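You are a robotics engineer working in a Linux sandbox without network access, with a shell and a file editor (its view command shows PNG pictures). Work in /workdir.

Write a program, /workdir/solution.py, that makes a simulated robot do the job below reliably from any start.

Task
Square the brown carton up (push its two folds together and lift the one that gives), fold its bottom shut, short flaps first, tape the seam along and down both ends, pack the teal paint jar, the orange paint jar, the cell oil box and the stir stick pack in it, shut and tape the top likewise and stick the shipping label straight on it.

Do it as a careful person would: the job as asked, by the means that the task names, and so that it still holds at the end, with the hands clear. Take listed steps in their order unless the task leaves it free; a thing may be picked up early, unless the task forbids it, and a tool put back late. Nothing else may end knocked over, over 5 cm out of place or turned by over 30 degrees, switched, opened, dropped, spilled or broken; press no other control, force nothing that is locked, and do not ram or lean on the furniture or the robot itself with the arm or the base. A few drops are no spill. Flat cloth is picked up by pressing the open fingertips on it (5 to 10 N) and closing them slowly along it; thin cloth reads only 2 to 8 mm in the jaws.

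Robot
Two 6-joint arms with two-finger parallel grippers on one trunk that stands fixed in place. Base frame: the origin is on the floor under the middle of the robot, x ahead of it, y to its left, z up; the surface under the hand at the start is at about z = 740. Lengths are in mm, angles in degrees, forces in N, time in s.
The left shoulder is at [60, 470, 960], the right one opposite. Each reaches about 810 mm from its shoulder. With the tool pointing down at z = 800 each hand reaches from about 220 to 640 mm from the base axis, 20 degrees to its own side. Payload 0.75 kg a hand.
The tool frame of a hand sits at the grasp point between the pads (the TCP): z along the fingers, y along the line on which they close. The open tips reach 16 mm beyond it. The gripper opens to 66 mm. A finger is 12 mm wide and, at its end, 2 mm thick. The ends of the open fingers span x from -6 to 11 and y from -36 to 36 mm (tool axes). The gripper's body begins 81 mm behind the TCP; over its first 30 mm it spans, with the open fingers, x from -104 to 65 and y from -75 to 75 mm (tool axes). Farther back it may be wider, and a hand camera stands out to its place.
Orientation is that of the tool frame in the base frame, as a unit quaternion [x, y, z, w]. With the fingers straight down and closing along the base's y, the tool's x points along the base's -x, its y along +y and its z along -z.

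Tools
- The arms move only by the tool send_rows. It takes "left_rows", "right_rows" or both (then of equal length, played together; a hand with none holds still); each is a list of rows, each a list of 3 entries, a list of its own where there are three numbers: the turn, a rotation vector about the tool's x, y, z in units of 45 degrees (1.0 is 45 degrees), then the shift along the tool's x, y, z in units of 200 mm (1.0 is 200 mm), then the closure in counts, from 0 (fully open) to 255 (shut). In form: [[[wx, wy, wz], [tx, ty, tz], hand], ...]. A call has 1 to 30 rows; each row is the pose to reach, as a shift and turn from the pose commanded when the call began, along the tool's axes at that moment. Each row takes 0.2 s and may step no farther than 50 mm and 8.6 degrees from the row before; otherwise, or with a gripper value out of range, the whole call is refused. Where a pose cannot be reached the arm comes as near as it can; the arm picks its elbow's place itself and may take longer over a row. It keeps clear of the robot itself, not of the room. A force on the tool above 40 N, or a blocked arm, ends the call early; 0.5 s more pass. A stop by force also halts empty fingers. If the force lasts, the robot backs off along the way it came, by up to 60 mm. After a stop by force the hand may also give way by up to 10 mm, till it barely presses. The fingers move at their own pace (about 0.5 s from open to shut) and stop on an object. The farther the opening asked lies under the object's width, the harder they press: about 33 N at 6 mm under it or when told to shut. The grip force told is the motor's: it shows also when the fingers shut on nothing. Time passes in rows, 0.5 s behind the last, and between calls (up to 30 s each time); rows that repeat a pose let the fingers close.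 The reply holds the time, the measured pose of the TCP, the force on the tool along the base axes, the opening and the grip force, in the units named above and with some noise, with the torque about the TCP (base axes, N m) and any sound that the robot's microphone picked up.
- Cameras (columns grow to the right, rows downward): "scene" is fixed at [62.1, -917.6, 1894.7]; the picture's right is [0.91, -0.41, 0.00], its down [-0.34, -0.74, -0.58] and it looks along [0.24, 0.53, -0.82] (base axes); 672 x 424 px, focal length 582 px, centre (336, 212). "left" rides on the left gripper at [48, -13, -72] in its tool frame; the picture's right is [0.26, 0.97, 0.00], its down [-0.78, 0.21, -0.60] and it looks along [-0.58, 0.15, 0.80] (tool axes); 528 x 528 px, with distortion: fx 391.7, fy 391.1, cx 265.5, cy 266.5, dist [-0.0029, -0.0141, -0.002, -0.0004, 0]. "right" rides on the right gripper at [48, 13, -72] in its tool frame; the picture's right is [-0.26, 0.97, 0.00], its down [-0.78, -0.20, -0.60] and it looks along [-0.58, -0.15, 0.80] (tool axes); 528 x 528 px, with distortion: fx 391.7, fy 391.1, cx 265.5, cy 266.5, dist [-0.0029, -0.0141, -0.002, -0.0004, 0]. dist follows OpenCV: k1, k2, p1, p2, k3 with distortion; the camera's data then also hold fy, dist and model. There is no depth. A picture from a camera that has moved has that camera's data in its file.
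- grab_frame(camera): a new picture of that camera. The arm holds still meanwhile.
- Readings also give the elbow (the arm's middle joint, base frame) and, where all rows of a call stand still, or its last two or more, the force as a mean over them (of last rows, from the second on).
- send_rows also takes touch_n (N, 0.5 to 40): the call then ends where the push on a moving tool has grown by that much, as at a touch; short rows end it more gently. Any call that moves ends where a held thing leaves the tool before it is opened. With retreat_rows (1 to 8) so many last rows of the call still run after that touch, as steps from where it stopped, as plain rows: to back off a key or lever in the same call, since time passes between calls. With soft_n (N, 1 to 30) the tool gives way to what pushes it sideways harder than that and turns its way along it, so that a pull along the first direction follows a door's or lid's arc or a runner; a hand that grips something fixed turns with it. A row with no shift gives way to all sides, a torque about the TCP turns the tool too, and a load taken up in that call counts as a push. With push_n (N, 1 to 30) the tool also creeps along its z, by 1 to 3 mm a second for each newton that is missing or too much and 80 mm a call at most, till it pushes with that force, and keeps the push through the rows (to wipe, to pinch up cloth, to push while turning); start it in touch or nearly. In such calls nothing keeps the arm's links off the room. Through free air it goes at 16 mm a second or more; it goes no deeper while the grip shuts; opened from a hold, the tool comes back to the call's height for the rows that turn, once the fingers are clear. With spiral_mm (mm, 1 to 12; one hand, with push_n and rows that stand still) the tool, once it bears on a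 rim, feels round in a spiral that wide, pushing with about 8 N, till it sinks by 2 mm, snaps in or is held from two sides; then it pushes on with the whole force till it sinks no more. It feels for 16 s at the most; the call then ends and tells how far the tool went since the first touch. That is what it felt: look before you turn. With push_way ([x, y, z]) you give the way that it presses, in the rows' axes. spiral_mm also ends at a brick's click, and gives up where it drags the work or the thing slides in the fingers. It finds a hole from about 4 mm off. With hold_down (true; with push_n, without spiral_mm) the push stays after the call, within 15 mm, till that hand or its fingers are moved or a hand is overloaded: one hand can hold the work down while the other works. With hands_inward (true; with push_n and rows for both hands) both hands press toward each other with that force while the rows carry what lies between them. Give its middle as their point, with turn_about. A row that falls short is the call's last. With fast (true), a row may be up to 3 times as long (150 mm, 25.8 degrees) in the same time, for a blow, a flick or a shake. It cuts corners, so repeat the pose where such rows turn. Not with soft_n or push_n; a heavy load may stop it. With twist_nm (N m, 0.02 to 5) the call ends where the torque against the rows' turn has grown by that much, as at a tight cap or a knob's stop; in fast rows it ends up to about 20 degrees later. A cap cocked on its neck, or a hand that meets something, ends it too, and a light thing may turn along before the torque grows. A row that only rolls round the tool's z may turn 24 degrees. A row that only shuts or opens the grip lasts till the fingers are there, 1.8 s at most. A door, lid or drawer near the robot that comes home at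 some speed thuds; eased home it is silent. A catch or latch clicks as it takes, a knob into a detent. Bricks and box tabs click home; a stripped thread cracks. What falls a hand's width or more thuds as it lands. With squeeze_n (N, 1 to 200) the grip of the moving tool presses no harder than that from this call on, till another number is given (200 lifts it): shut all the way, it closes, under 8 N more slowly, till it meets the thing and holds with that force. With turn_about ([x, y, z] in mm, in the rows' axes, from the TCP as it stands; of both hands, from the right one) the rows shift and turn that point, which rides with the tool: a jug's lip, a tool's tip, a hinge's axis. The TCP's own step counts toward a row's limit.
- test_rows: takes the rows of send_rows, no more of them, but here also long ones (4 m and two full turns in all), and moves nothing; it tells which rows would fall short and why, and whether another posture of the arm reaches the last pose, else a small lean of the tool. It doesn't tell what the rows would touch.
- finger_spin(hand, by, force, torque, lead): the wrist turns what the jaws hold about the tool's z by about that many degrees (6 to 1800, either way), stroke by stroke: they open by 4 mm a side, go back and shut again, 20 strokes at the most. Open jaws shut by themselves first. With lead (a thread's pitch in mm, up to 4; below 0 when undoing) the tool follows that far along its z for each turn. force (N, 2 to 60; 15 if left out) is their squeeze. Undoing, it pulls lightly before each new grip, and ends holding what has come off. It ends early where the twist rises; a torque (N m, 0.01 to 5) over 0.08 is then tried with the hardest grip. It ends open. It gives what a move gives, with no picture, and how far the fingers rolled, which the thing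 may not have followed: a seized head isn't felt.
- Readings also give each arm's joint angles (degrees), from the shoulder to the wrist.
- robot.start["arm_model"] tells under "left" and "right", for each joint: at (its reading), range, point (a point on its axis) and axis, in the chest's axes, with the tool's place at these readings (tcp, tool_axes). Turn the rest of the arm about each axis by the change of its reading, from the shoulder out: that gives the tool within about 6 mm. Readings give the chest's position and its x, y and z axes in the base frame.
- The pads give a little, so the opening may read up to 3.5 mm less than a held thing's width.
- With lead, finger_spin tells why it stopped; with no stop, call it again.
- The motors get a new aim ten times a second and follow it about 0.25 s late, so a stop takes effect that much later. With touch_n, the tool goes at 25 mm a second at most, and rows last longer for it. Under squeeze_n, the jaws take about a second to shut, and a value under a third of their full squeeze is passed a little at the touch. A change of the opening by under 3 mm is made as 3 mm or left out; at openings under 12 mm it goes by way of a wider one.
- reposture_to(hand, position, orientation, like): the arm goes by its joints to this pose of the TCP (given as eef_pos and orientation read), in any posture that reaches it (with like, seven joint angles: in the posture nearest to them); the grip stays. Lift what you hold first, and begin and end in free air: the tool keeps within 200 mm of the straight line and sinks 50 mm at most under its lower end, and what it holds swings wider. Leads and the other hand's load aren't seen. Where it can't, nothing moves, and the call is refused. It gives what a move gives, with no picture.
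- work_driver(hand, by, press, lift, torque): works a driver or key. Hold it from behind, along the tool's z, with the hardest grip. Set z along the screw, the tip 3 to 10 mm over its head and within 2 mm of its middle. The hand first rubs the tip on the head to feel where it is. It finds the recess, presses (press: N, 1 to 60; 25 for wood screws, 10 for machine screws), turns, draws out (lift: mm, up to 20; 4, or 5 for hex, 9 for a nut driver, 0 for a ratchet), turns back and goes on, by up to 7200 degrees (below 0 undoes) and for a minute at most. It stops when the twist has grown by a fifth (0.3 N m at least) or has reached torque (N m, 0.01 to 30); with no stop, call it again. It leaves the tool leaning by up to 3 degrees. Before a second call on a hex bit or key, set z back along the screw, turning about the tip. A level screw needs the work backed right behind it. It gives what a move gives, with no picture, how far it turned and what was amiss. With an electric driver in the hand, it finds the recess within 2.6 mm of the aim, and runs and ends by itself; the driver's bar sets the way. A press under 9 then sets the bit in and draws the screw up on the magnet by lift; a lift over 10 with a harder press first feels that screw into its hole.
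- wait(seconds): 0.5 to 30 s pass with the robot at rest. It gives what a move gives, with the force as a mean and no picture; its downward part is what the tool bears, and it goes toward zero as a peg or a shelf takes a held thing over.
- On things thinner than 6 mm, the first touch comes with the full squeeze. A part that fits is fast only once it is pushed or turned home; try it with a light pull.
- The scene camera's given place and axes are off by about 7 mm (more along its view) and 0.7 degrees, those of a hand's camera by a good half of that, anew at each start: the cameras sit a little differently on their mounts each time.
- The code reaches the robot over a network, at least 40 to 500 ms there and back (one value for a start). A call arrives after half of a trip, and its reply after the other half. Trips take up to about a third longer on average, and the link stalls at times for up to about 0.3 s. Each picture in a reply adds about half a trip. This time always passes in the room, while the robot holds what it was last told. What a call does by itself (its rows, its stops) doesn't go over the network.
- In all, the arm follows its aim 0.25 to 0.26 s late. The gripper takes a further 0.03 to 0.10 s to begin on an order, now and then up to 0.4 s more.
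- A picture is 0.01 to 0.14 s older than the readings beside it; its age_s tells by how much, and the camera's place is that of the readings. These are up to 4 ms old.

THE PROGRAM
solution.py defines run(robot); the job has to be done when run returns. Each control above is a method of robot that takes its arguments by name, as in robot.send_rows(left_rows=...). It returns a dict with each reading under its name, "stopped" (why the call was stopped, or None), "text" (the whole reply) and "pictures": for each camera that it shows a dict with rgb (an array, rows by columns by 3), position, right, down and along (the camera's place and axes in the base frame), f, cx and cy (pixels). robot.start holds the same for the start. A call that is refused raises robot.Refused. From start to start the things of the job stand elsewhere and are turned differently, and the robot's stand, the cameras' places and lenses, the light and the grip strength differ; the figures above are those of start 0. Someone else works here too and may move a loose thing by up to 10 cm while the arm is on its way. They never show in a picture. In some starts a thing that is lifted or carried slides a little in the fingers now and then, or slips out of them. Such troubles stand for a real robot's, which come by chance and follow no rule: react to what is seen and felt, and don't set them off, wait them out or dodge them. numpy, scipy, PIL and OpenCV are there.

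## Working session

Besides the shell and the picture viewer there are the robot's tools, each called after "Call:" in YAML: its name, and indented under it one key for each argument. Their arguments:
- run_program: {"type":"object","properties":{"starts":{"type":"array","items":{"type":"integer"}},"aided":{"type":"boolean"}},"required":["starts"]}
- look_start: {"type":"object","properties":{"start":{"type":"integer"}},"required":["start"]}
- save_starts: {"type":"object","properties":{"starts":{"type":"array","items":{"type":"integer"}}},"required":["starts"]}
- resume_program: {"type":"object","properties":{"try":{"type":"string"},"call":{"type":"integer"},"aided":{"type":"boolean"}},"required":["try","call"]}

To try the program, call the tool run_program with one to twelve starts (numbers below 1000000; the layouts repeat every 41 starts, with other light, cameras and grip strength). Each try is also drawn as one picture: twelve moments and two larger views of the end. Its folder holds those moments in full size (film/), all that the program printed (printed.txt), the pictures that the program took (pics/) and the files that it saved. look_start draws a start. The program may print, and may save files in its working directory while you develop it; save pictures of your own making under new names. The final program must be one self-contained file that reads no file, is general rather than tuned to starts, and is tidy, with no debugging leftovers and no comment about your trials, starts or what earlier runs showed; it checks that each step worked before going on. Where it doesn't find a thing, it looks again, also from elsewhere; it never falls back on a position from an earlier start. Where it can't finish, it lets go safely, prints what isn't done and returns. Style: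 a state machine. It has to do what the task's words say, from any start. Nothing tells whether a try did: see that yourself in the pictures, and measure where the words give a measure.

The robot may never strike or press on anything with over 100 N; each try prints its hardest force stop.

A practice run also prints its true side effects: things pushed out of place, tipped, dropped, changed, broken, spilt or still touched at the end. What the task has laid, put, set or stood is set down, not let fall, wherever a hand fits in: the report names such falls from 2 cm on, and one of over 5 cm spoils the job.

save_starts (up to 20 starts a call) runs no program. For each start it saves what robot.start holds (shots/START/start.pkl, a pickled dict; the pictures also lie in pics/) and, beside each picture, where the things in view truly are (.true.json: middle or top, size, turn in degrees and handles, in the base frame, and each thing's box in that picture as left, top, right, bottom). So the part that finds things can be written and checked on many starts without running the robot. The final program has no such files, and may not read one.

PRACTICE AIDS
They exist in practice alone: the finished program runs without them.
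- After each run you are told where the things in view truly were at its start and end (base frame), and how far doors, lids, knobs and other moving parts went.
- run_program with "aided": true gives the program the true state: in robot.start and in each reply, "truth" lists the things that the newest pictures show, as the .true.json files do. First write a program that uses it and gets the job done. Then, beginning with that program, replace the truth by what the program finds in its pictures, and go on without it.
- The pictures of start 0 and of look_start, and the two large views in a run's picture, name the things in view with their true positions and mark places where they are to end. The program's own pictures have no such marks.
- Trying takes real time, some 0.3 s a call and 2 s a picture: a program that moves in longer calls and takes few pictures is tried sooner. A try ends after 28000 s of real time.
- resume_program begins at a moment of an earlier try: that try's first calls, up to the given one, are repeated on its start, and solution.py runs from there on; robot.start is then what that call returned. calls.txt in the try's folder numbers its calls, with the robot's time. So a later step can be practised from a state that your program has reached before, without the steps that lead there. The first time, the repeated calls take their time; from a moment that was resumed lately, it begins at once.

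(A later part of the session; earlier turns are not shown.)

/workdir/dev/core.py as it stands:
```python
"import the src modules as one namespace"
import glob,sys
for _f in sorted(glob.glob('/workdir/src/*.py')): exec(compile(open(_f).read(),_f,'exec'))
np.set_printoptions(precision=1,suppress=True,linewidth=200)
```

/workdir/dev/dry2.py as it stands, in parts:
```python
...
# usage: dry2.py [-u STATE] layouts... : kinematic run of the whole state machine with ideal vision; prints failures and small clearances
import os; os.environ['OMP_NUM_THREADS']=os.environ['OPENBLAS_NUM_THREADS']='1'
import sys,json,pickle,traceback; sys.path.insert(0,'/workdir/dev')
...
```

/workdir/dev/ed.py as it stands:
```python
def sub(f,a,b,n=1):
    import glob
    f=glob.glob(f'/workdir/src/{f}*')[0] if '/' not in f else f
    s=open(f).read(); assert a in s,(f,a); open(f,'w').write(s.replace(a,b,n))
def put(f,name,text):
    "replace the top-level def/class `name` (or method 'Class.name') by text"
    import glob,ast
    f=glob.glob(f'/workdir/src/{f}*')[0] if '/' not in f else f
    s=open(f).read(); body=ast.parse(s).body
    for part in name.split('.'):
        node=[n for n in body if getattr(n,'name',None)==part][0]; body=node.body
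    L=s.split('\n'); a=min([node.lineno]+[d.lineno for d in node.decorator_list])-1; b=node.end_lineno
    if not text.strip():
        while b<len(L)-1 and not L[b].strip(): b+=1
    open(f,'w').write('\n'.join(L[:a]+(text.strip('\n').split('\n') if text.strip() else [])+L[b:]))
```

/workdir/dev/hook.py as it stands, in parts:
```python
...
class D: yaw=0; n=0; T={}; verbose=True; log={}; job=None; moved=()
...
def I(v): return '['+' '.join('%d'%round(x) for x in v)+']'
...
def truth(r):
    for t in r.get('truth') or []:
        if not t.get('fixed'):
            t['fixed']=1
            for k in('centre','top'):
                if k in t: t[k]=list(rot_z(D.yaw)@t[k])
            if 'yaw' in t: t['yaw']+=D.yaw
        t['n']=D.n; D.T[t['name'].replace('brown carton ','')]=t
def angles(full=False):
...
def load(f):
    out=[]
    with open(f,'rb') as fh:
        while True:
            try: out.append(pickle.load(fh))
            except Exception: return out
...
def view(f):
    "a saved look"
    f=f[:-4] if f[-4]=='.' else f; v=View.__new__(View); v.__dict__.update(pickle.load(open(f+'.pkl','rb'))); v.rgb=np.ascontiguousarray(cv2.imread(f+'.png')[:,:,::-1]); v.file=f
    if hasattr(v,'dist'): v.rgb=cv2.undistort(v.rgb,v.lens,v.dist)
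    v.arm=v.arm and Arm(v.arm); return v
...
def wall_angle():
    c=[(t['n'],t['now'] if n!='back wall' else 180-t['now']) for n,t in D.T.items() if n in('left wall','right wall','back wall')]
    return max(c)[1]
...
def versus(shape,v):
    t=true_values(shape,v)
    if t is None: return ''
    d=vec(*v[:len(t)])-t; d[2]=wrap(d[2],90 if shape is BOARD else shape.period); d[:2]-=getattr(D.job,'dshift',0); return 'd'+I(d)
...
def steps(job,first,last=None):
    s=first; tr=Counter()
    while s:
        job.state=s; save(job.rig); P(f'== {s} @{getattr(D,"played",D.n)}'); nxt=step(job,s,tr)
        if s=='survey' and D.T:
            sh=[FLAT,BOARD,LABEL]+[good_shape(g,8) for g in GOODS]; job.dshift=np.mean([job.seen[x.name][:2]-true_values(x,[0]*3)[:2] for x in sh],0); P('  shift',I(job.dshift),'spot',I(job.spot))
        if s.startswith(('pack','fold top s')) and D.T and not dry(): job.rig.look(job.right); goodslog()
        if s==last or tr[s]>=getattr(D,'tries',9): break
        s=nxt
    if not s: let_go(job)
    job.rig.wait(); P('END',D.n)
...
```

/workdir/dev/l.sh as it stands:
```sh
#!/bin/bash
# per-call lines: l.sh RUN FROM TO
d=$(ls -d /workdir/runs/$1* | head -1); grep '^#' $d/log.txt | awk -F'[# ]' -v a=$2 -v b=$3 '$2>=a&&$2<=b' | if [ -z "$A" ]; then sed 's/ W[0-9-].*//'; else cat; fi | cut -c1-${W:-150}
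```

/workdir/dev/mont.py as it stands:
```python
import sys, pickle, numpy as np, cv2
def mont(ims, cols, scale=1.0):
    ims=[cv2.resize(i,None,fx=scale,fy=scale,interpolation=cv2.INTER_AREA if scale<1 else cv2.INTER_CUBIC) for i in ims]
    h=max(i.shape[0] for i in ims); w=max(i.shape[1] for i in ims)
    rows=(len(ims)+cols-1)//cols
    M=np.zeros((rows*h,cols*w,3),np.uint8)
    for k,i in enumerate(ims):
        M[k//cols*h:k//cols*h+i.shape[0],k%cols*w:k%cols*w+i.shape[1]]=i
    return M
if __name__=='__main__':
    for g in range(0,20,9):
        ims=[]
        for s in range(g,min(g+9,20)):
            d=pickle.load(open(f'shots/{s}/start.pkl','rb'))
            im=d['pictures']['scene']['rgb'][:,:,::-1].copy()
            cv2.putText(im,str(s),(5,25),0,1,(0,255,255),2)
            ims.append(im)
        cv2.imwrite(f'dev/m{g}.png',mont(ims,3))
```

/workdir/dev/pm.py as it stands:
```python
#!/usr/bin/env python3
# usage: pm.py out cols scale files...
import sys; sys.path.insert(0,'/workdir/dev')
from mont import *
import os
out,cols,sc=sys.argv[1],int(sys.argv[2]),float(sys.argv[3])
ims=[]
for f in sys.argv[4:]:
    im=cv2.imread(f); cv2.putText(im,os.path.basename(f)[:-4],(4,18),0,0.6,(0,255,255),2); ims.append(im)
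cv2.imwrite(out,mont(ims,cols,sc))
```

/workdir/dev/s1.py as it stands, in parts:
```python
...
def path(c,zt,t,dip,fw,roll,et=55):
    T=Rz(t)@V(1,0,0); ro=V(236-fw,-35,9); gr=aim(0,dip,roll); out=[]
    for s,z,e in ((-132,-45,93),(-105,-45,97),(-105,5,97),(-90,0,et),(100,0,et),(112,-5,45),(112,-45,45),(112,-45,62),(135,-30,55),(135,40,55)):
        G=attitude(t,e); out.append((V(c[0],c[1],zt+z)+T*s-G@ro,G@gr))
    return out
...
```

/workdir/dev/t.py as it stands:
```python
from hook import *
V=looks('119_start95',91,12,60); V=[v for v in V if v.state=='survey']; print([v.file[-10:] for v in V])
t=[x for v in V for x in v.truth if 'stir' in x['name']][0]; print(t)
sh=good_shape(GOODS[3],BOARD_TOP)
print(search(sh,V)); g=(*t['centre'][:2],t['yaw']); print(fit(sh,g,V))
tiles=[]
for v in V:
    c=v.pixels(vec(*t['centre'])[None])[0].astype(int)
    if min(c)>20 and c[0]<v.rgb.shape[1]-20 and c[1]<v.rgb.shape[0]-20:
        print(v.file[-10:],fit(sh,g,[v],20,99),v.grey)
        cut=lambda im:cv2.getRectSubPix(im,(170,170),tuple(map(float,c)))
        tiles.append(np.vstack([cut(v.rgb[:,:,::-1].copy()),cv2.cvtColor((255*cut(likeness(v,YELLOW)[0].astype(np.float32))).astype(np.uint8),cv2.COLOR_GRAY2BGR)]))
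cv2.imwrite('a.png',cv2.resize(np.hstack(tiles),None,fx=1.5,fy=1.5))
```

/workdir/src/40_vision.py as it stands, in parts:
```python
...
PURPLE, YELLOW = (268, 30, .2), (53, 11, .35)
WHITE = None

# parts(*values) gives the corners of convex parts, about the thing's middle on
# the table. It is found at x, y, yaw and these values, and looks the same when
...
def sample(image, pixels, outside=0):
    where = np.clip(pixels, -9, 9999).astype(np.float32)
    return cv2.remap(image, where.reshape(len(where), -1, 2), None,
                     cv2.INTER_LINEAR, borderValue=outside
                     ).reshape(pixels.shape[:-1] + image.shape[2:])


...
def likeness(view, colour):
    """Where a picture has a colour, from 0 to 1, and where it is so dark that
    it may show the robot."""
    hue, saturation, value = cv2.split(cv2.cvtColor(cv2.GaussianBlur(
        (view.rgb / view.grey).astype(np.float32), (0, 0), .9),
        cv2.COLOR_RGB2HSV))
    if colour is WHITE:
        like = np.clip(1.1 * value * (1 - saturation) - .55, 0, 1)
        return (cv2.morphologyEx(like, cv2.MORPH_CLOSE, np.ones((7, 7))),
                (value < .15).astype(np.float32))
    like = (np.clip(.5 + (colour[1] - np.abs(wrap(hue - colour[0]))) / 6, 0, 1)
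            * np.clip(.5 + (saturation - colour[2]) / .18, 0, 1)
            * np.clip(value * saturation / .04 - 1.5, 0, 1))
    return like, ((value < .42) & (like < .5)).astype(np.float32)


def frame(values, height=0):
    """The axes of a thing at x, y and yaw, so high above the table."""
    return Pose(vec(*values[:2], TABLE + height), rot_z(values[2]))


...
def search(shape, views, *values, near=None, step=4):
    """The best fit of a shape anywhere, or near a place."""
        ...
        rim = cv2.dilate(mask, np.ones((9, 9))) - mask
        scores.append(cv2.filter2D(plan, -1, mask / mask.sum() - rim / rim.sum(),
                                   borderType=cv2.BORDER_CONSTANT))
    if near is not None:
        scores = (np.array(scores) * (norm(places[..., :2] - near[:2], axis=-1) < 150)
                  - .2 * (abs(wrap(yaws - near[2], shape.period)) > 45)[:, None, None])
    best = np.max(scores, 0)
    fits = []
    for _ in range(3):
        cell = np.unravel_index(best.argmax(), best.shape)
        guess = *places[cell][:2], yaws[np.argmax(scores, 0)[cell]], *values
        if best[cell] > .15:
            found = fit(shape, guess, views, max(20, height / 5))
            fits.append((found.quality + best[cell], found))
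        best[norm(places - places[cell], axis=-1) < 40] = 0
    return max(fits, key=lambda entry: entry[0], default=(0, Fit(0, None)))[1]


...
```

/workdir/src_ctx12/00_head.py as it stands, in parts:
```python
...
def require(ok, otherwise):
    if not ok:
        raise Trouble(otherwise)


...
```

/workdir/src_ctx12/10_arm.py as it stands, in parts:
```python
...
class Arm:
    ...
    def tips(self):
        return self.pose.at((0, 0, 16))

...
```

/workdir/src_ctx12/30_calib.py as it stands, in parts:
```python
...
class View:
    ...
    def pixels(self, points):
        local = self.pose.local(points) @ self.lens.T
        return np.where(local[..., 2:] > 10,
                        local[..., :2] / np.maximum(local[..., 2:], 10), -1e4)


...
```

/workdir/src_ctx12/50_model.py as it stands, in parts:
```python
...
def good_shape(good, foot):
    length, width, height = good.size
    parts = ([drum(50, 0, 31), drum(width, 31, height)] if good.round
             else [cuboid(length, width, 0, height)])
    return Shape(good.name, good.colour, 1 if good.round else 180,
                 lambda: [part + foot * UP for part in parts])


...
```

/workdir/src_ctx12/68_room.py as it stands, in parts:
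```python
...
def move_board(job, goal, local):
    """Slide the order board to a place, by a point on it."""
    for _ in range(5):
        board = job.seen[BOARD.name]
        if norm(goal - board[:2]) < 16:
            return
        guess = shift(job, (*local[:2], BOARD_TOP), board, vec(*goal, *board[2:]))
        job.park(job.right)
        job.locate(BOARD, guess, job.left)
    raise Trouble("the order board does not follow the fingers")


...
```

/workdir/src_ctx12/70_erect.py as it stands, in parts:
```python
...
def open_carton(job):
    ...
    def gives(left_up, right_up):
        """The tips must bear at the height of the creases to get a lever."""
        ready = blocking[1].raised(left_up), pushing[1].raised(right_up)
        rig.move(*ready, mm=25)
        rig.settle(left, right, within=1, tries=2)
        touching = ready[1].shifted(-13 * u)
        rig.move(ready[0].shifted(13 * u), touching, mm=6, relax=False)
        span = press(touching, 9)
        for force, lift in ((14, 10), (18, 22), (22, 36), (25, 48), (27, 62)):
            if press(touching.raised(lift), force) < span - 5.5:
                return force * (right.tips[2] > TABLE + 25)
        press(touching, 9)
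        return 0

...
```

View /workdir/dev/a.png

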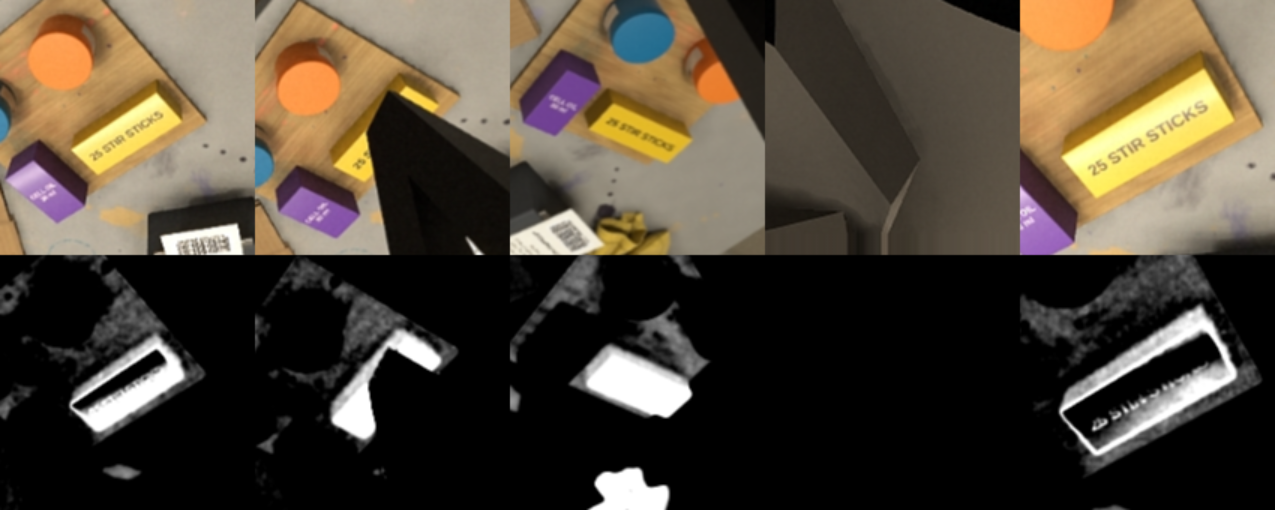

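```bash
cd /workdir && cat > /tmp/e1.py <<'EOF'
import sys; sys.path.insert(0,'/workdir/dev')
from ed import *
sub('40','''    hue, saturation, value = cv2.split(cv2.cvtColor(cv2.GaussianBlur(
        (view.rgb / view.grey).astype(np.float32), (0, 0), .9),
        cv2.COLOR_RGB2HSV))''','''    rgb = (view.rgb / view.grey).astype(np.float32)
    rgb = np.where(view.rgb > OVEREXPOSED, rgb.max(2, keepdims=True), rgb)
    hue, saturation, value = cv2.split(cv2.cvtColor(
        cv2.GaussianBlur(rgb, (0, 0), .9), cv2.COLOR_RGB2HSV))''')
sub('40','WHITE = None\n','WHITE = None\nOVEREXPOSED = 243\n')
sub('40','''    for _ in range(3):
        cell''','''    for _ in range(5):
        cell''')
sub('/workdir/dev/hook.py',"if s=='survey' and D.T:","if s=='survey' and D.T and nxt not in(s,None):")
EOF
python3 /tmp/e1.py; cd dev; python3 t.py; ls *.py | tr '\n' ' '
```

```text
['/L071_left', '/L073_left', 'L076_right', 'L078_right', 'L080_right', 'L082_scene', 'L084_right', 'L087_right', '/L090_left']
{'name': 'stir stick pack', 'centre': [np.float64(441.0), np.float64(108.0), np.float64(761.0)], 'size': [105.0, 40.0, 26.0], 'yaw': 95.0, 'tilt': 0, 'foot_top_z': [748.0, 774.0], 'fixed': 1, 'n': 71}
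Fit(quality=np.float64(0.7727272727272727), values=array([441.3, 105.7,  95.3]))
Fit(quality=np.float64(0.7727272727272727), values=array([441.3, 105.7,  95.2]))
/L071_left Fit(quality=np.float64(0.8367346938775511), values=array([442.8, 104.9,  95.5])) [174. 155. 138.]
/L073_left Fit(quality=np.float64(0.7837837837837838), values=array([441.1, 105.5,  95.1])) [174. 155. 138.]
L080_right Fit(quality=np.float64(0.8), values=array([441.1, 107. ,  95.6])) [162. 145. 129.]
L082_scene Fit(quality=np.float64(0.0), values=array([441., 108.,  95.])) [65. 58. 49.]
/L090_left Fit(quality=np.float64(0.8873239436619719), values=array([441.4, 105.7,  95.2])) [174. 155. 138.]
ba.py calrun.py caltest.py cam.py core.py dry.py dry2.py ed.py exp.py fitk.py fr.py g.py genposes.py hook.py id.py kin.py layouts.py lib.py m2.py mont.py pm.py reg.py rep.py s1.py seq.py stub.py t.py t_label.py tab.py vt.py why.py 
```

View /workdir/dev/a.png

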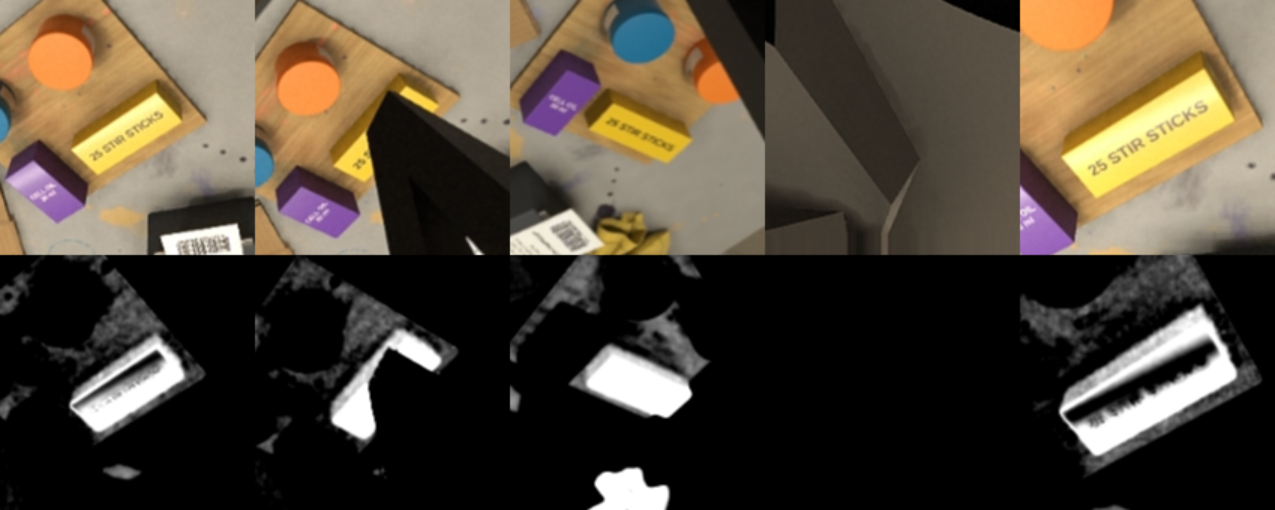

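```bash
cd /workdir/dev; cat > t2.py <<'EOF'
from hook import *
v=view('/workdir/runs/119_start95/L090_left.png'); f=frame((441.4,105.7,95.2),34)
p=v.pixels(f.at(np.array([[(35,y,0) for y in range(-28,29,4)]]))); c=sample(v.rgb,p)
for a,b in zip(c[0],cv2.cvtColor((c/v.grey).astype(np.float32),cv2.COLOR_RGB2HSV)[0]): print(a,'%.0f %.2f %.2f'%tuple(b))
EOF
python3 t2.py; head -30 vt.py reg.py | cut -c1-220
```

```text
[203 156  92] 41 0.43 1.17
[195 148  87] 40 0.44 1.12
[213 170  80] 48 0.53 1.22
[254 227  92] 60 0.54 1.46
[255 228  98] 60 0.52 1.47
[254 228 103] 61 0.49 1.47
[243 217 117] 60 0.39 1.40
[255 243 148] 72 0.32 1.57
[237 226 154] 77 0.23 1.46
[255 254 171] 86 0.24 1.64
[255 250 149] 77 0.33 1.61
[255 238 125] 67 0.41 1.54
[240 208  97] 57 0.49 1.38
[155 109  24] 44 0.80 0.89
[134  94  21] 44 0.80 0.77
==> vt.py <==
import sys,time; sys.path.insert(0,'/workdir/dev')
from hook import *
RUNS=['102_start%d'%s for s in (46,58,63,68,74,79)]
def views(run):
    fs=sorted(glob.glob(f'/workdir/runs/{run}/L*.pkl')); vs=[view(f) for f in fs]
    for v,(c,p) in zip(vs,pickle.load(open(f'/workdir/runs/{run}/cal.pkl','rb'))): v.pose=p
    for c in ('left','right',None):
        own=[v for v in vs if (v.arm and v.arm.name)==c]; g=table_colour([v for v in vs[:31] if v in own])
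        for v in own: v.grey=g
    return vs[31:],pickle.load(open(f'/workdir/runs/{run}/T.pkl','rb'))
def draw(v,shape,vals,im=None):
    im=v.rgb[:,:,::-1].copy() if im is None else im; parts=placed(shape,vals); w,n=outline(v,parts)
    for p in v.pixels(w@np.vstack(parts)): cv2.circle(im,tuple(np.rint(p*8).astype(int).tolist()),8,(0,255,0),-1,cv2.LINE_AA,3)
    return im
if __name__=='__main__':
  for r in RUNS:
    vs,T=views(r); t0=time.time(); R=[]
    t=T['inside']; c=vec(*t['top'])+rot_z(t['yaw'])@vec(75,44.5,0); R.append(('flat',search(FLAT,vs),c,t['yaw'],180))
    t=T['order board']; R.append(('board',search(BOARD,vs,near=vec(*t["centre"])+50),t["centre"],t["yaw"],90))
    t=T['shipping label']; R.append(('label',search(LABEL,vs),t['centre'],t['yaw']+90,180))
    t=T['red tape gun']; R.append(('gun',search(GUN,vs),t['handles'][0],t['yaw'],360))
    for g in GOODS: t=T[g.name]; R.append((g.name[:4],search(good_shape(g,8),vs),t['centre'],t['yaw']+90*('oil' in g.name),.01 if g.round else 180))
    print(r[-2:],'%.0fs'%(time.time()-t0),*[f"{n} {f.quality:.2f}"+(I([*(f.values[:2]-c[:2]),wrap(f.values[2]-y,p)]) if f.quality else '') for n,f,c,y,p in R])
    f=R[0][1].values; f[2]=R[0][3]+wrap(f[2]-R[0][3],180); print('   edge',table_edge(vs),table_edge(vs[:-1]),'slits %.2f %.2f'%(slits(vs,f,-30),slits(vs,f,30)))

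==> reg.py <==
import sys; sys.path.insert(0,'/workdir/dev')
from ba import *
np.set_printoptions(precision=2)
def axes(h,q):
    e,w,p,R,(A,B,C,D,E,F)=chain(h,q); s=SG[h]
    return np.array([s*UP,A[:,1],A[:,1],s*C[:,0],D[:,1],s*E[:,0]]),np.array([SH[h],SH[h],e,w,w,w])
def gravity(h,q):
    "torque of gravity about each joint, N m, from a rough mass model"
    e,w,p,R,_=chain(h,q); ax,pt=axes(h,q)
    M=[(1,.8,SH[h]+(e-SH[h])*.75),(2,.32,e+(w-e)*.35),(3,.41,e+(w-e)*.8),(4,.11,w+R[:,2]*45),(5,.60,w+R@V(-10,0,95))]
    return V(*[sum(np.cross((c-pt[j])/1000,-9.81*m*UP)@ax[j] for k,m,c in M if k>=j) for j in range(6)])
def design(S,Pc,feats):
    cols={}
    def add(name,i,tw): cols.setdefault(name,np.zeros((len(S),6)))[i]+=tw
    for i,s in enumerate(S):
        h=s['h']; ax,pt=axes(h,s['q']); J=np.radians(np.c_[np.cross(ax,Pc[i]-pt),ax]); tau=gravity(h,s['q']); mv=np.sign(s['q']-s['qprev'])
        for j in range(6):
            add(f'{h[0]}off{j+1}',i,J[j])
            if 'flex' in feats and j: add(f'flex{j+1}',i,J[j]*tau[j])
            if 'sign' in feats and j: add(f'sign{j+1}',i,J[j]*np.tanh(tau[j]/.02))
            if 'move' in feats: add(f'move{j+1}',i,J[j]*mv[j])
            if 'hflex' in feats and j: add(f'{h[0]}flex{j+1}',i,J[j]*tau[j])
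            if 'hsign' in feats and j: add(f'{h[0]}sign{j+1}',i,J[j]*np.tanh(tau[j]/.02))
            if 'hmove' in feats: add(f'{h[0]}move{j+1}',i,J[j]*mv[j])
            if 'gain' in feats: add(f'{h[0]}gain{j+1}',i,J[j]*s['q'][j]/100)
        for j in range(3):
            add(f'{h[0]}mp{j}',i,np.r_[s['Rt'][:,j],0,0,0]); add(f'{h[0]}mr{j}',i,np.r_[0,0,0,np.radians(s['Rt'][:,j])])
            a=np.eye(3)[j]
            if 'base' in feats: add(f'{h[0]}bp{j}',i,np.r_[a,0,0,0]); add(f'{h[0]}br{j}',i,np.radians(np.r_[np.cross(a,Pc[i]-SH[h]),a]))
    return list(cols),np.array([c.ravel() for c in cols.values()]).T
```

```bash
cd /workdir && cat > /tmp/e1.py <<'EOF'
import sys; sys.path.insert(0,'/workdir/dev')
from ed import *
sub('40','''    rgb = (view.rgb / view.grey).astype(np.float32)
    rgb = np.where(view.rgb > OVEREXPOSED, rgb.max(2, keepdims=True), rgb)
    hue, saturation, value = cv2.split(cv2.cvtColor(
        cv2.GaussianBlur(rgb, (0, 0), .9), cv2.COLOR_RGB2HSV))''','''    rgb = np.minimum(view.rgb / view.grey, OVEREXPOSED / view.grey.max())
    hue, saturation, value = cv2.split(cv2.cvtColor(
        cv2.GaussianBlur(rgb.astype(np.float32), (0, 0), .9), cv2.COLOR_RGB2HSV))''')
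sub('40','OVEREXPOSED = 243','OVEREXPOSED = 245')
EOF
python3 /tmp/e1.py; cd dev; cat > sv.py <<'EOF'
"sv.py RUNGLOB: survey regression on saved pictures"
import os; os.environ['OMP_NUM_THREADS']='1'
from hook import *
import re,time
def one(d):
    F=sorted(glob.glob(d+'/L0*.pkl')); V=[view(f) for f in F if pickle.load(open(f,'rb'))['state']=='survey'][:6]
    D.T={t['name'].replace('brown carton ',''):t for v in V for t in v.truth}; D.job=None; o=[]; G=[]; t0=time.time()
    if not D.T: return d
    for sh in [good_shape(g,8) for g in GOODS]+[BOARD,LABEL,FLAT,GUN]:
        f=search(sh,V,0,near=(*np.median(G,0)[:2],G[3][2])) if sh is BOARD else search(sh,V); G.append(f.values)
        o.append(f'{sh.name[:4]} {100*f.quality:.0f}'+(versus(sh,f.values)[1:] if f.quality else ''))
    return d[-3:]+' '+' '.join(o)+' %.0fs'%(time.time()-t0)
if __name__=='__main__':
    import multiprocessing as mp
    with mp.Pool(2) as p:
        for l in p.imap(one,sorted(glob.glob(f'/workdir/runs/{sys.argv[1]}*'))): print(l)
EOF
python3 sv.py 119;  A=1 ./l.sh 119_start112 118 175 | cut -c1-110
```

```text
102 teal 55[-2 -1 0] oran 68[-6 0 0] cell 74[-3 -4 -1] stir 91[-2 0 -1] orde 68 labe 88[-4 -5 -1] flat 77[-6 -4 0] tape 92[-5 -4 0] 2s
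106 teal 68[-5 2 0] oran 74[-5 1 0] cell 82[-1 2 0] stir 83[-2 0 1] orde 72 labe 82[-1 3 1] flat 77[0 1 1] tape 90[5 1 1] 2s
112 teal 69[0 -4 0] oran 67[-5 -1 0] cell 86[1 -3 -3] stir 84[-1 -6 -1] orde 67 labe 89[-4 -4 0] flat 64[-1 -3 0] tape 89[-4 -4 0] 2s
115 teal 72[-7 1 0] oran 72[-6 0 0] cell 89[-6 0 -1] stir 67[-5 -2 0] orde 83 labe 79[-6 -2 0] flat 88[-6 -3 -1] tape 92[-7 0 0] 2s
t82 teal 59[2 1 0] oran 69[-1 1 0] cell 79[0 -1 -3] stir 84[2 0 1] orde 72 labe 86[2 0 0] flat 79[3 -2 1] tape 92[7 -2 0] 2s
t83 teal 75[-2 -2 0] oran 71[-2 -4 0] cell 86[-1 -2 1] stir 52[-2 -5 0] orde 83 labe 78[-1 -7 -1] flat 81[-4 -5 0] tape 91[-5 -4 0] 2s
t86 teal 68[-2 -1 0] oran 68[-2 -2 0] cell 80[0 -2 -1] stir 70[1 -5 1] orde 74 labe 83[-2 -3 0] flat 70[-1 -3 0] tape 94[0 -2 0] 2s
t89 teal 68[-4 4 0] oran 62[-4 4 0] cell 85[-1 2 1] stir 84[0 2 3] orde 82[-1 3 1] labe 73[-2 5 2] flat 73[3 4 1] tape 91[11 2 1] 2s
t92 teal 63[7 -3 0] oran 74[5 -2 0] cell 87[10 -1 -1] stir 86[9 -2 0] orde 67 labe 89[7 -3 -1] flat 68[7 -1 0] tape 95[7 -2 0] 2s
t95 teal 50[-3 -2 0] oran 56[-2 -2 0] cell 58[0 -2 -2] stir 67[0 -2 0] orde 42 labe 63[0 -2 -1] flat 75[-1 -1 1] tape 92[1 -3 0] 2s
#118 r [248 -274 1064] e[1 -1 0] F[5 5 3] g66 W2
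#121 l [352 -105 856] e[-1 -2 4] F[-4 7 2] g0 W2
#122 r [472 -223 855] e[-1 0 3] F[-8 -4 0] g0 W2
#123 l [353 -103 765] e[0 0 1] F[-5 8 4] g0 r [472 -223 764] e[-1 1 0] F[1 2 3] g0 W2
#124 l [352 -101 749] e[-1 2 -3] F[-2 4 16] g0 r [469 -225 750] e[-4 -2 -2] F[-2 -1 18] g0 W2
#125 l [352 -101 749] e[-1 2 -3] F[-3 11 16] g0 r [469 -226 750] e[-4 -2 -2] F[-2 4 16] g0 W2
#126 l [322 -165 750] e[-3 0 -2] F[3 5 11] g0 r [462 -267 750] e[-4 -6 -2] F[6 9 6] g0 W2
#127 l [322 -165 750] e[-3 0 -2] F[-1 0 13] g0 r [462 -266 750] e[-4 -6 -2] F[2 1 4] g0 W2
#128 l [323 -165 852] e[-2 0 0] F[1 -3 -5] g0 r [464 -263 852] e[-1 -3 0] F[0 -1 -5] g0 W2
#129 l [267 -16 1024] e[1 1 -2] F[4 -9 0] g66 W2
#131 r [227 -307 1064] e[0 0 -1] F[4 3 3] g66 W2
#134 l [397 -30 844] e[0 0 2] F[-7 9 1] g0 W2
#135 r [389 -409 848] e[-2 1 -1] F[1 -1 4] g0 W2
#139 l [397 -30 745] e[0 -1 3] F[-6 7 4] g0 r [388 -411 749] e[-2 -1 0] F[-2 0 4] g0 W2
#140 l [397 -31 743] e[0 -1 1] F[-6 6 3] g0 r [392 -410 748] e[2 0 -1] F[-5 0 3] g0 W2
#141 l [398 -31 743] e[1 -1 1] F[-6 5 2] g0 r [392 -409 749] e[2 1 1] F[1 0 -6] g0 W2
#142 l [400 -38 741] e[4 4 -2] F[-10 14 6] g0 r [394 -400 750] e[3 -3 1] F[6 -3 -6] g0 W2
#143 l [401 -39 741] e[4 4 -1] F[-2 12 2] g0 r [393 -400 749] e[3 -3 1] F[6 -9 -1] g0 W2
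#144 l [361 -69 746] e[-35 -26 3] F[-4 6 0] g0 r [384 -374 760] e[-7 23 1] F[5 0 -7] g0 W2
#145 l [398 -29 744] e[0 0 0] F[10 -11 -7] g0 r [388 -409 747] e[-2 1 1] F[-5 1 3] g0 W2
#146 r [390 -408 747] e[0 1 0] F[-7 0 7] g0 W2
#147 r [391 -410 747] e[1 -1 0] F[-7 1 6] g0 W2
#148 l [398 -42 747] e[1 1 3] F[-10 11 3] g0 r [394 -403 747] e[4 -6 0] F[0 -3 4] g0 W2
#149 l [383 -54 749] e[-14 -11 5] F[-2 8 2] g0 r [390 -386 748] e[0 11 1] F[2 -2 1] g0 W2
#150 l [365 -70 752] e[-32 -28 8] F[-2 4 1] g0 r [383 -373 758] e[-7 23 2] F[8 0 -7] g0 W2
#151 l [397 -29 741] e[0 0 0] F[9 -12 -5] g0 r [387 -409 751] e[-3 1 1] F[-2 0 3] g0 W2
#152 r [390 -410 749] e[0 -1 -1] F[-6 0 4] g0 W2
#153 l [398 -42 744] e[1 0 3] F[-8 10 4] g0 r [392 -399 749] e[2 -2 -1] F[3 -1 -1] g0 W2
#154 l [378 -60 747] e[-19 -17 6] F[-3 5 2] g0 r [387 -382 750] e[-3 14 0] F[2 -1 -1] g0 W2
#155 l [365 -71 750] e[-31 -28 9] F[-8 11 3] g0 r [383 -372 762] e[-8 24 2] F[6 1 -6] g0 W2
#156 l [399 -31 742] e[2 -1 -1] F[8 -10 -7] g0 r [389 -404 747] e[-1 6 3] F[-7 3 9] g0 W2
#157 l [397 -29 742] e[0 1 0] F[9 -12 -6] g0 r [389 -404 746] e[-1 6 3] F[-10 5 16] g0 W2
#158 l [398 -30 744] e[1 0 2] F[3 -3 -5] g0 r [390 -404 746] e[-1 6 3] F[-9 7 21] g0 W2
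#159 l [397 -43 746] e[0 -1 3] F[-8 11 3] g0 r [392 -405 746] e[2 -8 3] F[-7 -4 24] g0 W2
#160 l [382 -56 747] e[-15 -14 5] F[-2 7 3] g0 r [391 -391 747] e[1 5 3] F[0 -5 7] g0 W2
#161 l [363 -71 751] e[-34 -28 8] F[-6 8 2] g0 r [383 -374 755] e[-8 23 1] F[4 0 -8] g0 W2
#162 l [399 -47 749] e[2 -5 7] F[-2 2 3] g12 W2
#163 r [386 -395 754] e[-4 1 0] F[2 0 -4] g12 W2
#164 r [389 -397 803] e[-1 0 0] F[-1 0 -6] g12 W2
#165 r [389 -395 854] e[-2 1 0] F[1 0 -6] g12 W2
#166 r [373 -471 1113] e[-1 -1 -1] F[0 -1 -5] g12 W2
#167 l [395 -43 791] e[-1 0 -1] F[0 -1 -6] g12 W2
#168 l [395 -43 842] e[-1 -1 0] F[0 -2 -7] g12 W2
#169 l [395 -44 891] e[-2 -1 -1] F[2 -1 -5] g12 W2
#170 l [375 470 1113] e[1 0 -1] F[6 0 3] g12 W2
#171 l [265 -11 1026] e[2 0 0] F[-4 11 -3] g66 W2
#173 r [225 -304 1064] e[0 -1 -1] F[4 4 4] g66 W2
```

```bash
cd /workdir/runs/119_start112; ls pics | wc -l; ls pics | sed -n '1,5p'; ls pics | grep -E "^1(4[2-5]|50)" | tr '\n' ' '; cd /workdir; A=1 dev/l.sh 119_start112 182 200 | cut -c1-110
```

```text
260
000_left.json
000_left.png
000_right.json
000_right.png
000_scene.json
144_left.json 144_left.png #182 l [320 -132 748] e[-5 3 -4] F[2 -14 6] g0 r [437 -251 751] e[-8 5 -1] F[10 3 4] g0 W2
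#183 l [320 -131 748] e[-5 4 -4] F[0 -1 8] g0 r [436 -251 751] e[-8 5 -1] F[2 4 1] g0 W2
#184 l [326 -135 851] e[1 0 -1] F[0 -2 -6] g0 r [443 -255 852] e[-2 0 0] F[1 0 -6] g0 W2
#185 l [267 -16 1027] e[1 0 1] F[3 -4 -4] g66 W2
#187 r [226 -306 1063] e[-1 0 -2] F[4 4 3] g66 W2
#190 l [385 -31 843] e[-2 0 0] F[-4 4 1] g0 W2
#191 r [400 -411 848] e[-2 0 -1] F[2 -1 4] g0 W2
#195 l [388 -31 744] e[1 1 1] F[-7 8 4] g0 r [402 -411 749] e[-1 0 0] F[-1 -1 4] g0 W2
#196 l [388 -32 743] e[1 -1 1] F[-7 9 2] g0 W2
#197 l [388 -31 742] e[1 0 -1] F[0 0 2] g0 W2
#198 l [391 -41 742] e[3 4 -1] F[-8 11 4] g0 r [401 -403 748] e[-1 -5 -1] F[6 -2 -5] g0 W2
#199 l [391 -41 741] e[3 4 -1] F[-9 22 4] g0 r [401 -402 748] e[-1 -4 -1] F[7 -11 -1] g0 W2
#200 l [391 -41 741] e[4 4 -1] F[-3 17 2] g0 r [400 -401 759] e[-2 -3 0] F[4 -15 -5] g0 W6
```

```bash
cd /workdir/runs/119_start112; ls pics | grep -E "^1[3-7].*png" | tr '\n' ' '; python3 /workdir/dev/pm.py /workdir/dev/a.png 3 0.9 L136_left.png pics/144_left.png L172_left.png; cd /workdir/dev; cat > t2.py <<'EOF'
from hook import *
for n,k,v in load('/workdir/runs/119_start112/states.bin'):
    if 139<=n<=152:
        j,_,T,_=pickle.loads(v); print(n,I(j.left.tips),I(j.right.tips),[(k[:5],I(t.get('centre') or t['top']),round(t.get('yaw',0)),t.get('tilt')) for k,t in T.items() if t['n']==n and k in('inside','brown carton','front wall','left wall')])
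EOF
python3 t2.py
```

```text
131_right.png 132_scene.png 144_left.png 146_right.png 147_scene.png 158_left.png 161_right.png 162_scene.png 165_left.png 166_right.png 167_scene.png 139 [397 -30 745] [388 -411 749] [('brown', '[417 -141 742]', -91, 0), ('insid', '[373 -140 819]', -91, None), ('left ', '[418 -111 748]', 0, None)]
140 [397 -31 743] [392 -410 748] [('brown', '[417 -141 742]', -91, 0), ('insid', '[373 -140 819]', -91, None), ('left ', '[418 -111 748]', 0, None)]
141 [398 -31 743] [392 -409 749] [('brown', '[417 -141 742]', -91, 0), ('insid', '[373 -140 819]', -91, None), ('left ', '[418 -111 748]', 0, None)]
142 [400 -38 741] [394 -400 750] [('brown', '[418 -142 742]', -91, 0), ('insid', '[373 -141 818]', -91, None), ('left ', '[419 -112 748]', 0, None)]
143 [401 -39 741] [393 -400 749] [('brown', '[419 -142 742]', -91, 0), ('insid', '[374 -141 818]', -91, None), ('left ', '[419 -112 748]', 0, None)]
144 [361 -69 746] [384 -374 760] [('brown', '[399 -168 742]', -79, 0), ('insid', '[355 -176 818]', -79, None), ('left ', '[393 -138 748]', 0, None)]
145 [398 -29 744] [388 -409 747] [('brown', '[399 -169 745]', -79, 2), ('insid', '[355 -180 822]', -79, None), ('left ', '[393 -140 753]', 0, None)]
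146 [398 -29 744] [390 -408 747] [('brown', '[398 -169 745]', -78, 2), ('insid', '[355 -180 822]', -78, None), ('left ', '[392 -140 753]', 0, None)]
147 [398 -29 744] [391 -410 747] [('brown', '[397 -170 745]', -78, 2), ('insid', '[354 -182 822]', -78, None), ('left ', '[391 -141 753]', 0, None)]
148 [398 -42 747] [394 -403 747] [('brown', '[397 -163 745]', -77, 2), ('insid', '[354 -176 822]', -77, None), ('left ', '[391 -134 753]', 0, None)]
149 [383 -54 749] [390 -386 748] [('brown', '[398 -157 745]', -78, 2), ('insid', '[355 -170 822]', -78, None), ('left ', '[391 -128 753]', 0, None)]
150 [365 -70 752] [383 -373 758] [('brown', '[397 -163 742]', -77, 0), ('insid', '[353 -173 819]', -77, None), ('left ', '[390 -133 748]', 0, None)]
151 [397 -29 741] [387 -409 751] [('brown', '[397 -163 742]', -77, 0), ('insid', '[353 -174 819]', -77, None), ('left ', '[390 -134 749]', 0, None)]
152 [397 -29 741] [390 -410 749] [('brown', '[396 -163 743]', -77, 1), ('insid', '[353 -175 820]', -77, None), ('left ', '[389 -134 750]', 0, None)]
```

View /workdir/dev/a.png

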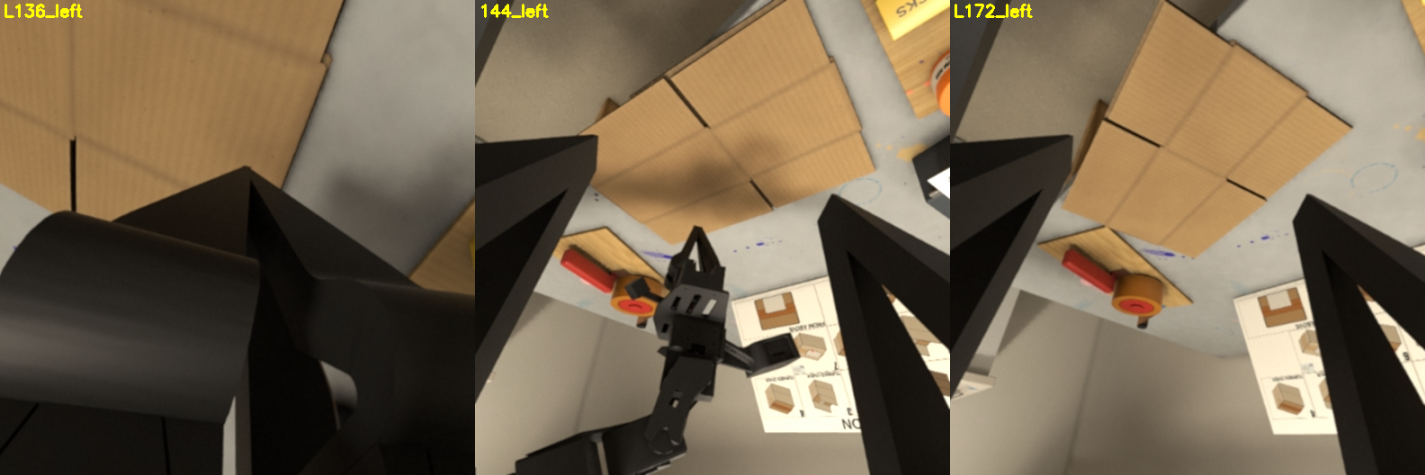

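```bash
cd /workdir/dev; cat > t2.py <<'EOF'
from hook import *
for d in sorted(glob.glob(f'/workdir/runs/{sys.argv[1]}*')):
    o=[]
    for n,k,v in load(d+'/states.bin'):
        if n>330: break
        j,_,T,_=pickle.loads(v)
        if getattr(j,'state','')=='square up' and norm(j.right.push)>8.9:
            D.T=T; w=wall_angle()
            if w<20: o.append('%d:%.0f/%.0f w%d'%(norm(j.right.push)+.5,j.left.tips[2]-TABLE,j.right.tips[2]-TABLE,w))
    print(d[-3:],' '.join(o)[:230])
EOF
python3 t2.py 119
```

```text
102 9:2/9 w2 14:2/19 w6 18:2/32 w11 22:2/49 w17
106 9:1/9 w2 14:1/18 w2 18:1/31 w2 22:1/46 w2 25:1/60 w2 27:1/75 w2 9:1/9 w2 9:3/8 w2 14:1/17 w3 18:1/29 w10 22:1/45 w16
112 9:1/9 w2 14:6/20 w2 9:9/8 w2 14:12/18 w2 9:7/10 w2 14:10/22 w2 9:7/7 w2 14:11/15 w2 14:9/15 w2 9:1/8 w2 14:1/19 w6 18:1/32 w11 22:1/48 w17
115 9:1/10 w2 14:1/19 w5 18:1/31 w10 22:2/47 w17
t82 9:1/9 w2 14:1/20 w6 18:1/32 w11 22:1/48 w17
t83 9:-0/9 w2 14:-0/20 w6 18:0/32 w10 22:1/48 w17
t86 9:2/8 w2 14:2/18 w6 18:2/32 w11 22:2/46 w17
t89 9:2/10 w2 14:2/19 w5 18:2/32 w10 22:2/48 w17
t92 9:2/8 w2 14:1/19 w6 18:1/30 w10 22:1/47 w17
t95 
```

```bash
cd /workdir && cat > /tmp/e1.py <<'EOF'
import sys; sys.path.insert(0,'/workdir/dev')
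from ed import *
sub('70','''                return force * (right.tips[2] > TABLE + 25)''','''                require(right.tips[2] > TABLE + 25, "a fold slipped off its finger")
                return force''')
EOF
python3 /tmp/e1.py; cd dev; cat > t2.py <<'EOF'
from hook import *
t=[]
for r in ('95','83'):
    v=[view(f) for f in sorted(glob.glob(f'/workdir/runs/119_start{r}/L0[6-9]*scene.png'))][0]; print(v.file,v.grey)
    l,d=likeness(v,BROWN); t.append(np.hstack([v.rgb[:,:,::-1],(255*np.dstack([d,l,l])).astype(np.uint8)]))
cv2.imwrite('a.png',np.vstack(t))
EOF
python3 t2.py; sed -n '/^def calibrate/,$p' ../src/30_calib.py
```

```text
/workdir/runs/119_start95/L082_scene [65. 58. 49.]
/workdir/runs/119_start83/L082_scene [196. 182. 165.]
def calibrate(rig):
    """Find the joints' offsets and the cameras' colour casts from pictures in
    many postures."""
    for arm in rig.arms:
        rig.anchor(arm)
    rig.swing(PARK, PARK)
    views = [rig.look()]
    for arm in rig.arms:
        for posture in SURVEY[arm.name]:
            rig.swing(**{arm.name: vec(*posture)})
            views.append(rig.look(arm))
        rig.swing(**{arm.name: PARK})
    errors, doubt, agreeing, places = adjust(views)
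    require(agreeing > .5 and doubt[[0, 3, 4, 12, 15, 16]].max() < .25,
            "the calibration is not sure enough")
    rig.scene_error = errors[24:]
    for arm, own in zip(rig.arms, errors[:24].reshape(2, 12)):
        arm.goal = arm.goal + own[:6] - arm.offset
        arm.offset, arm.mount_error = own[:6], own[6:]
    rig.greys = {arm: table_colour([view for view in views if view.arm is arm])
                 for arm in (None, *rig.arms)}
    rig.wait()
```

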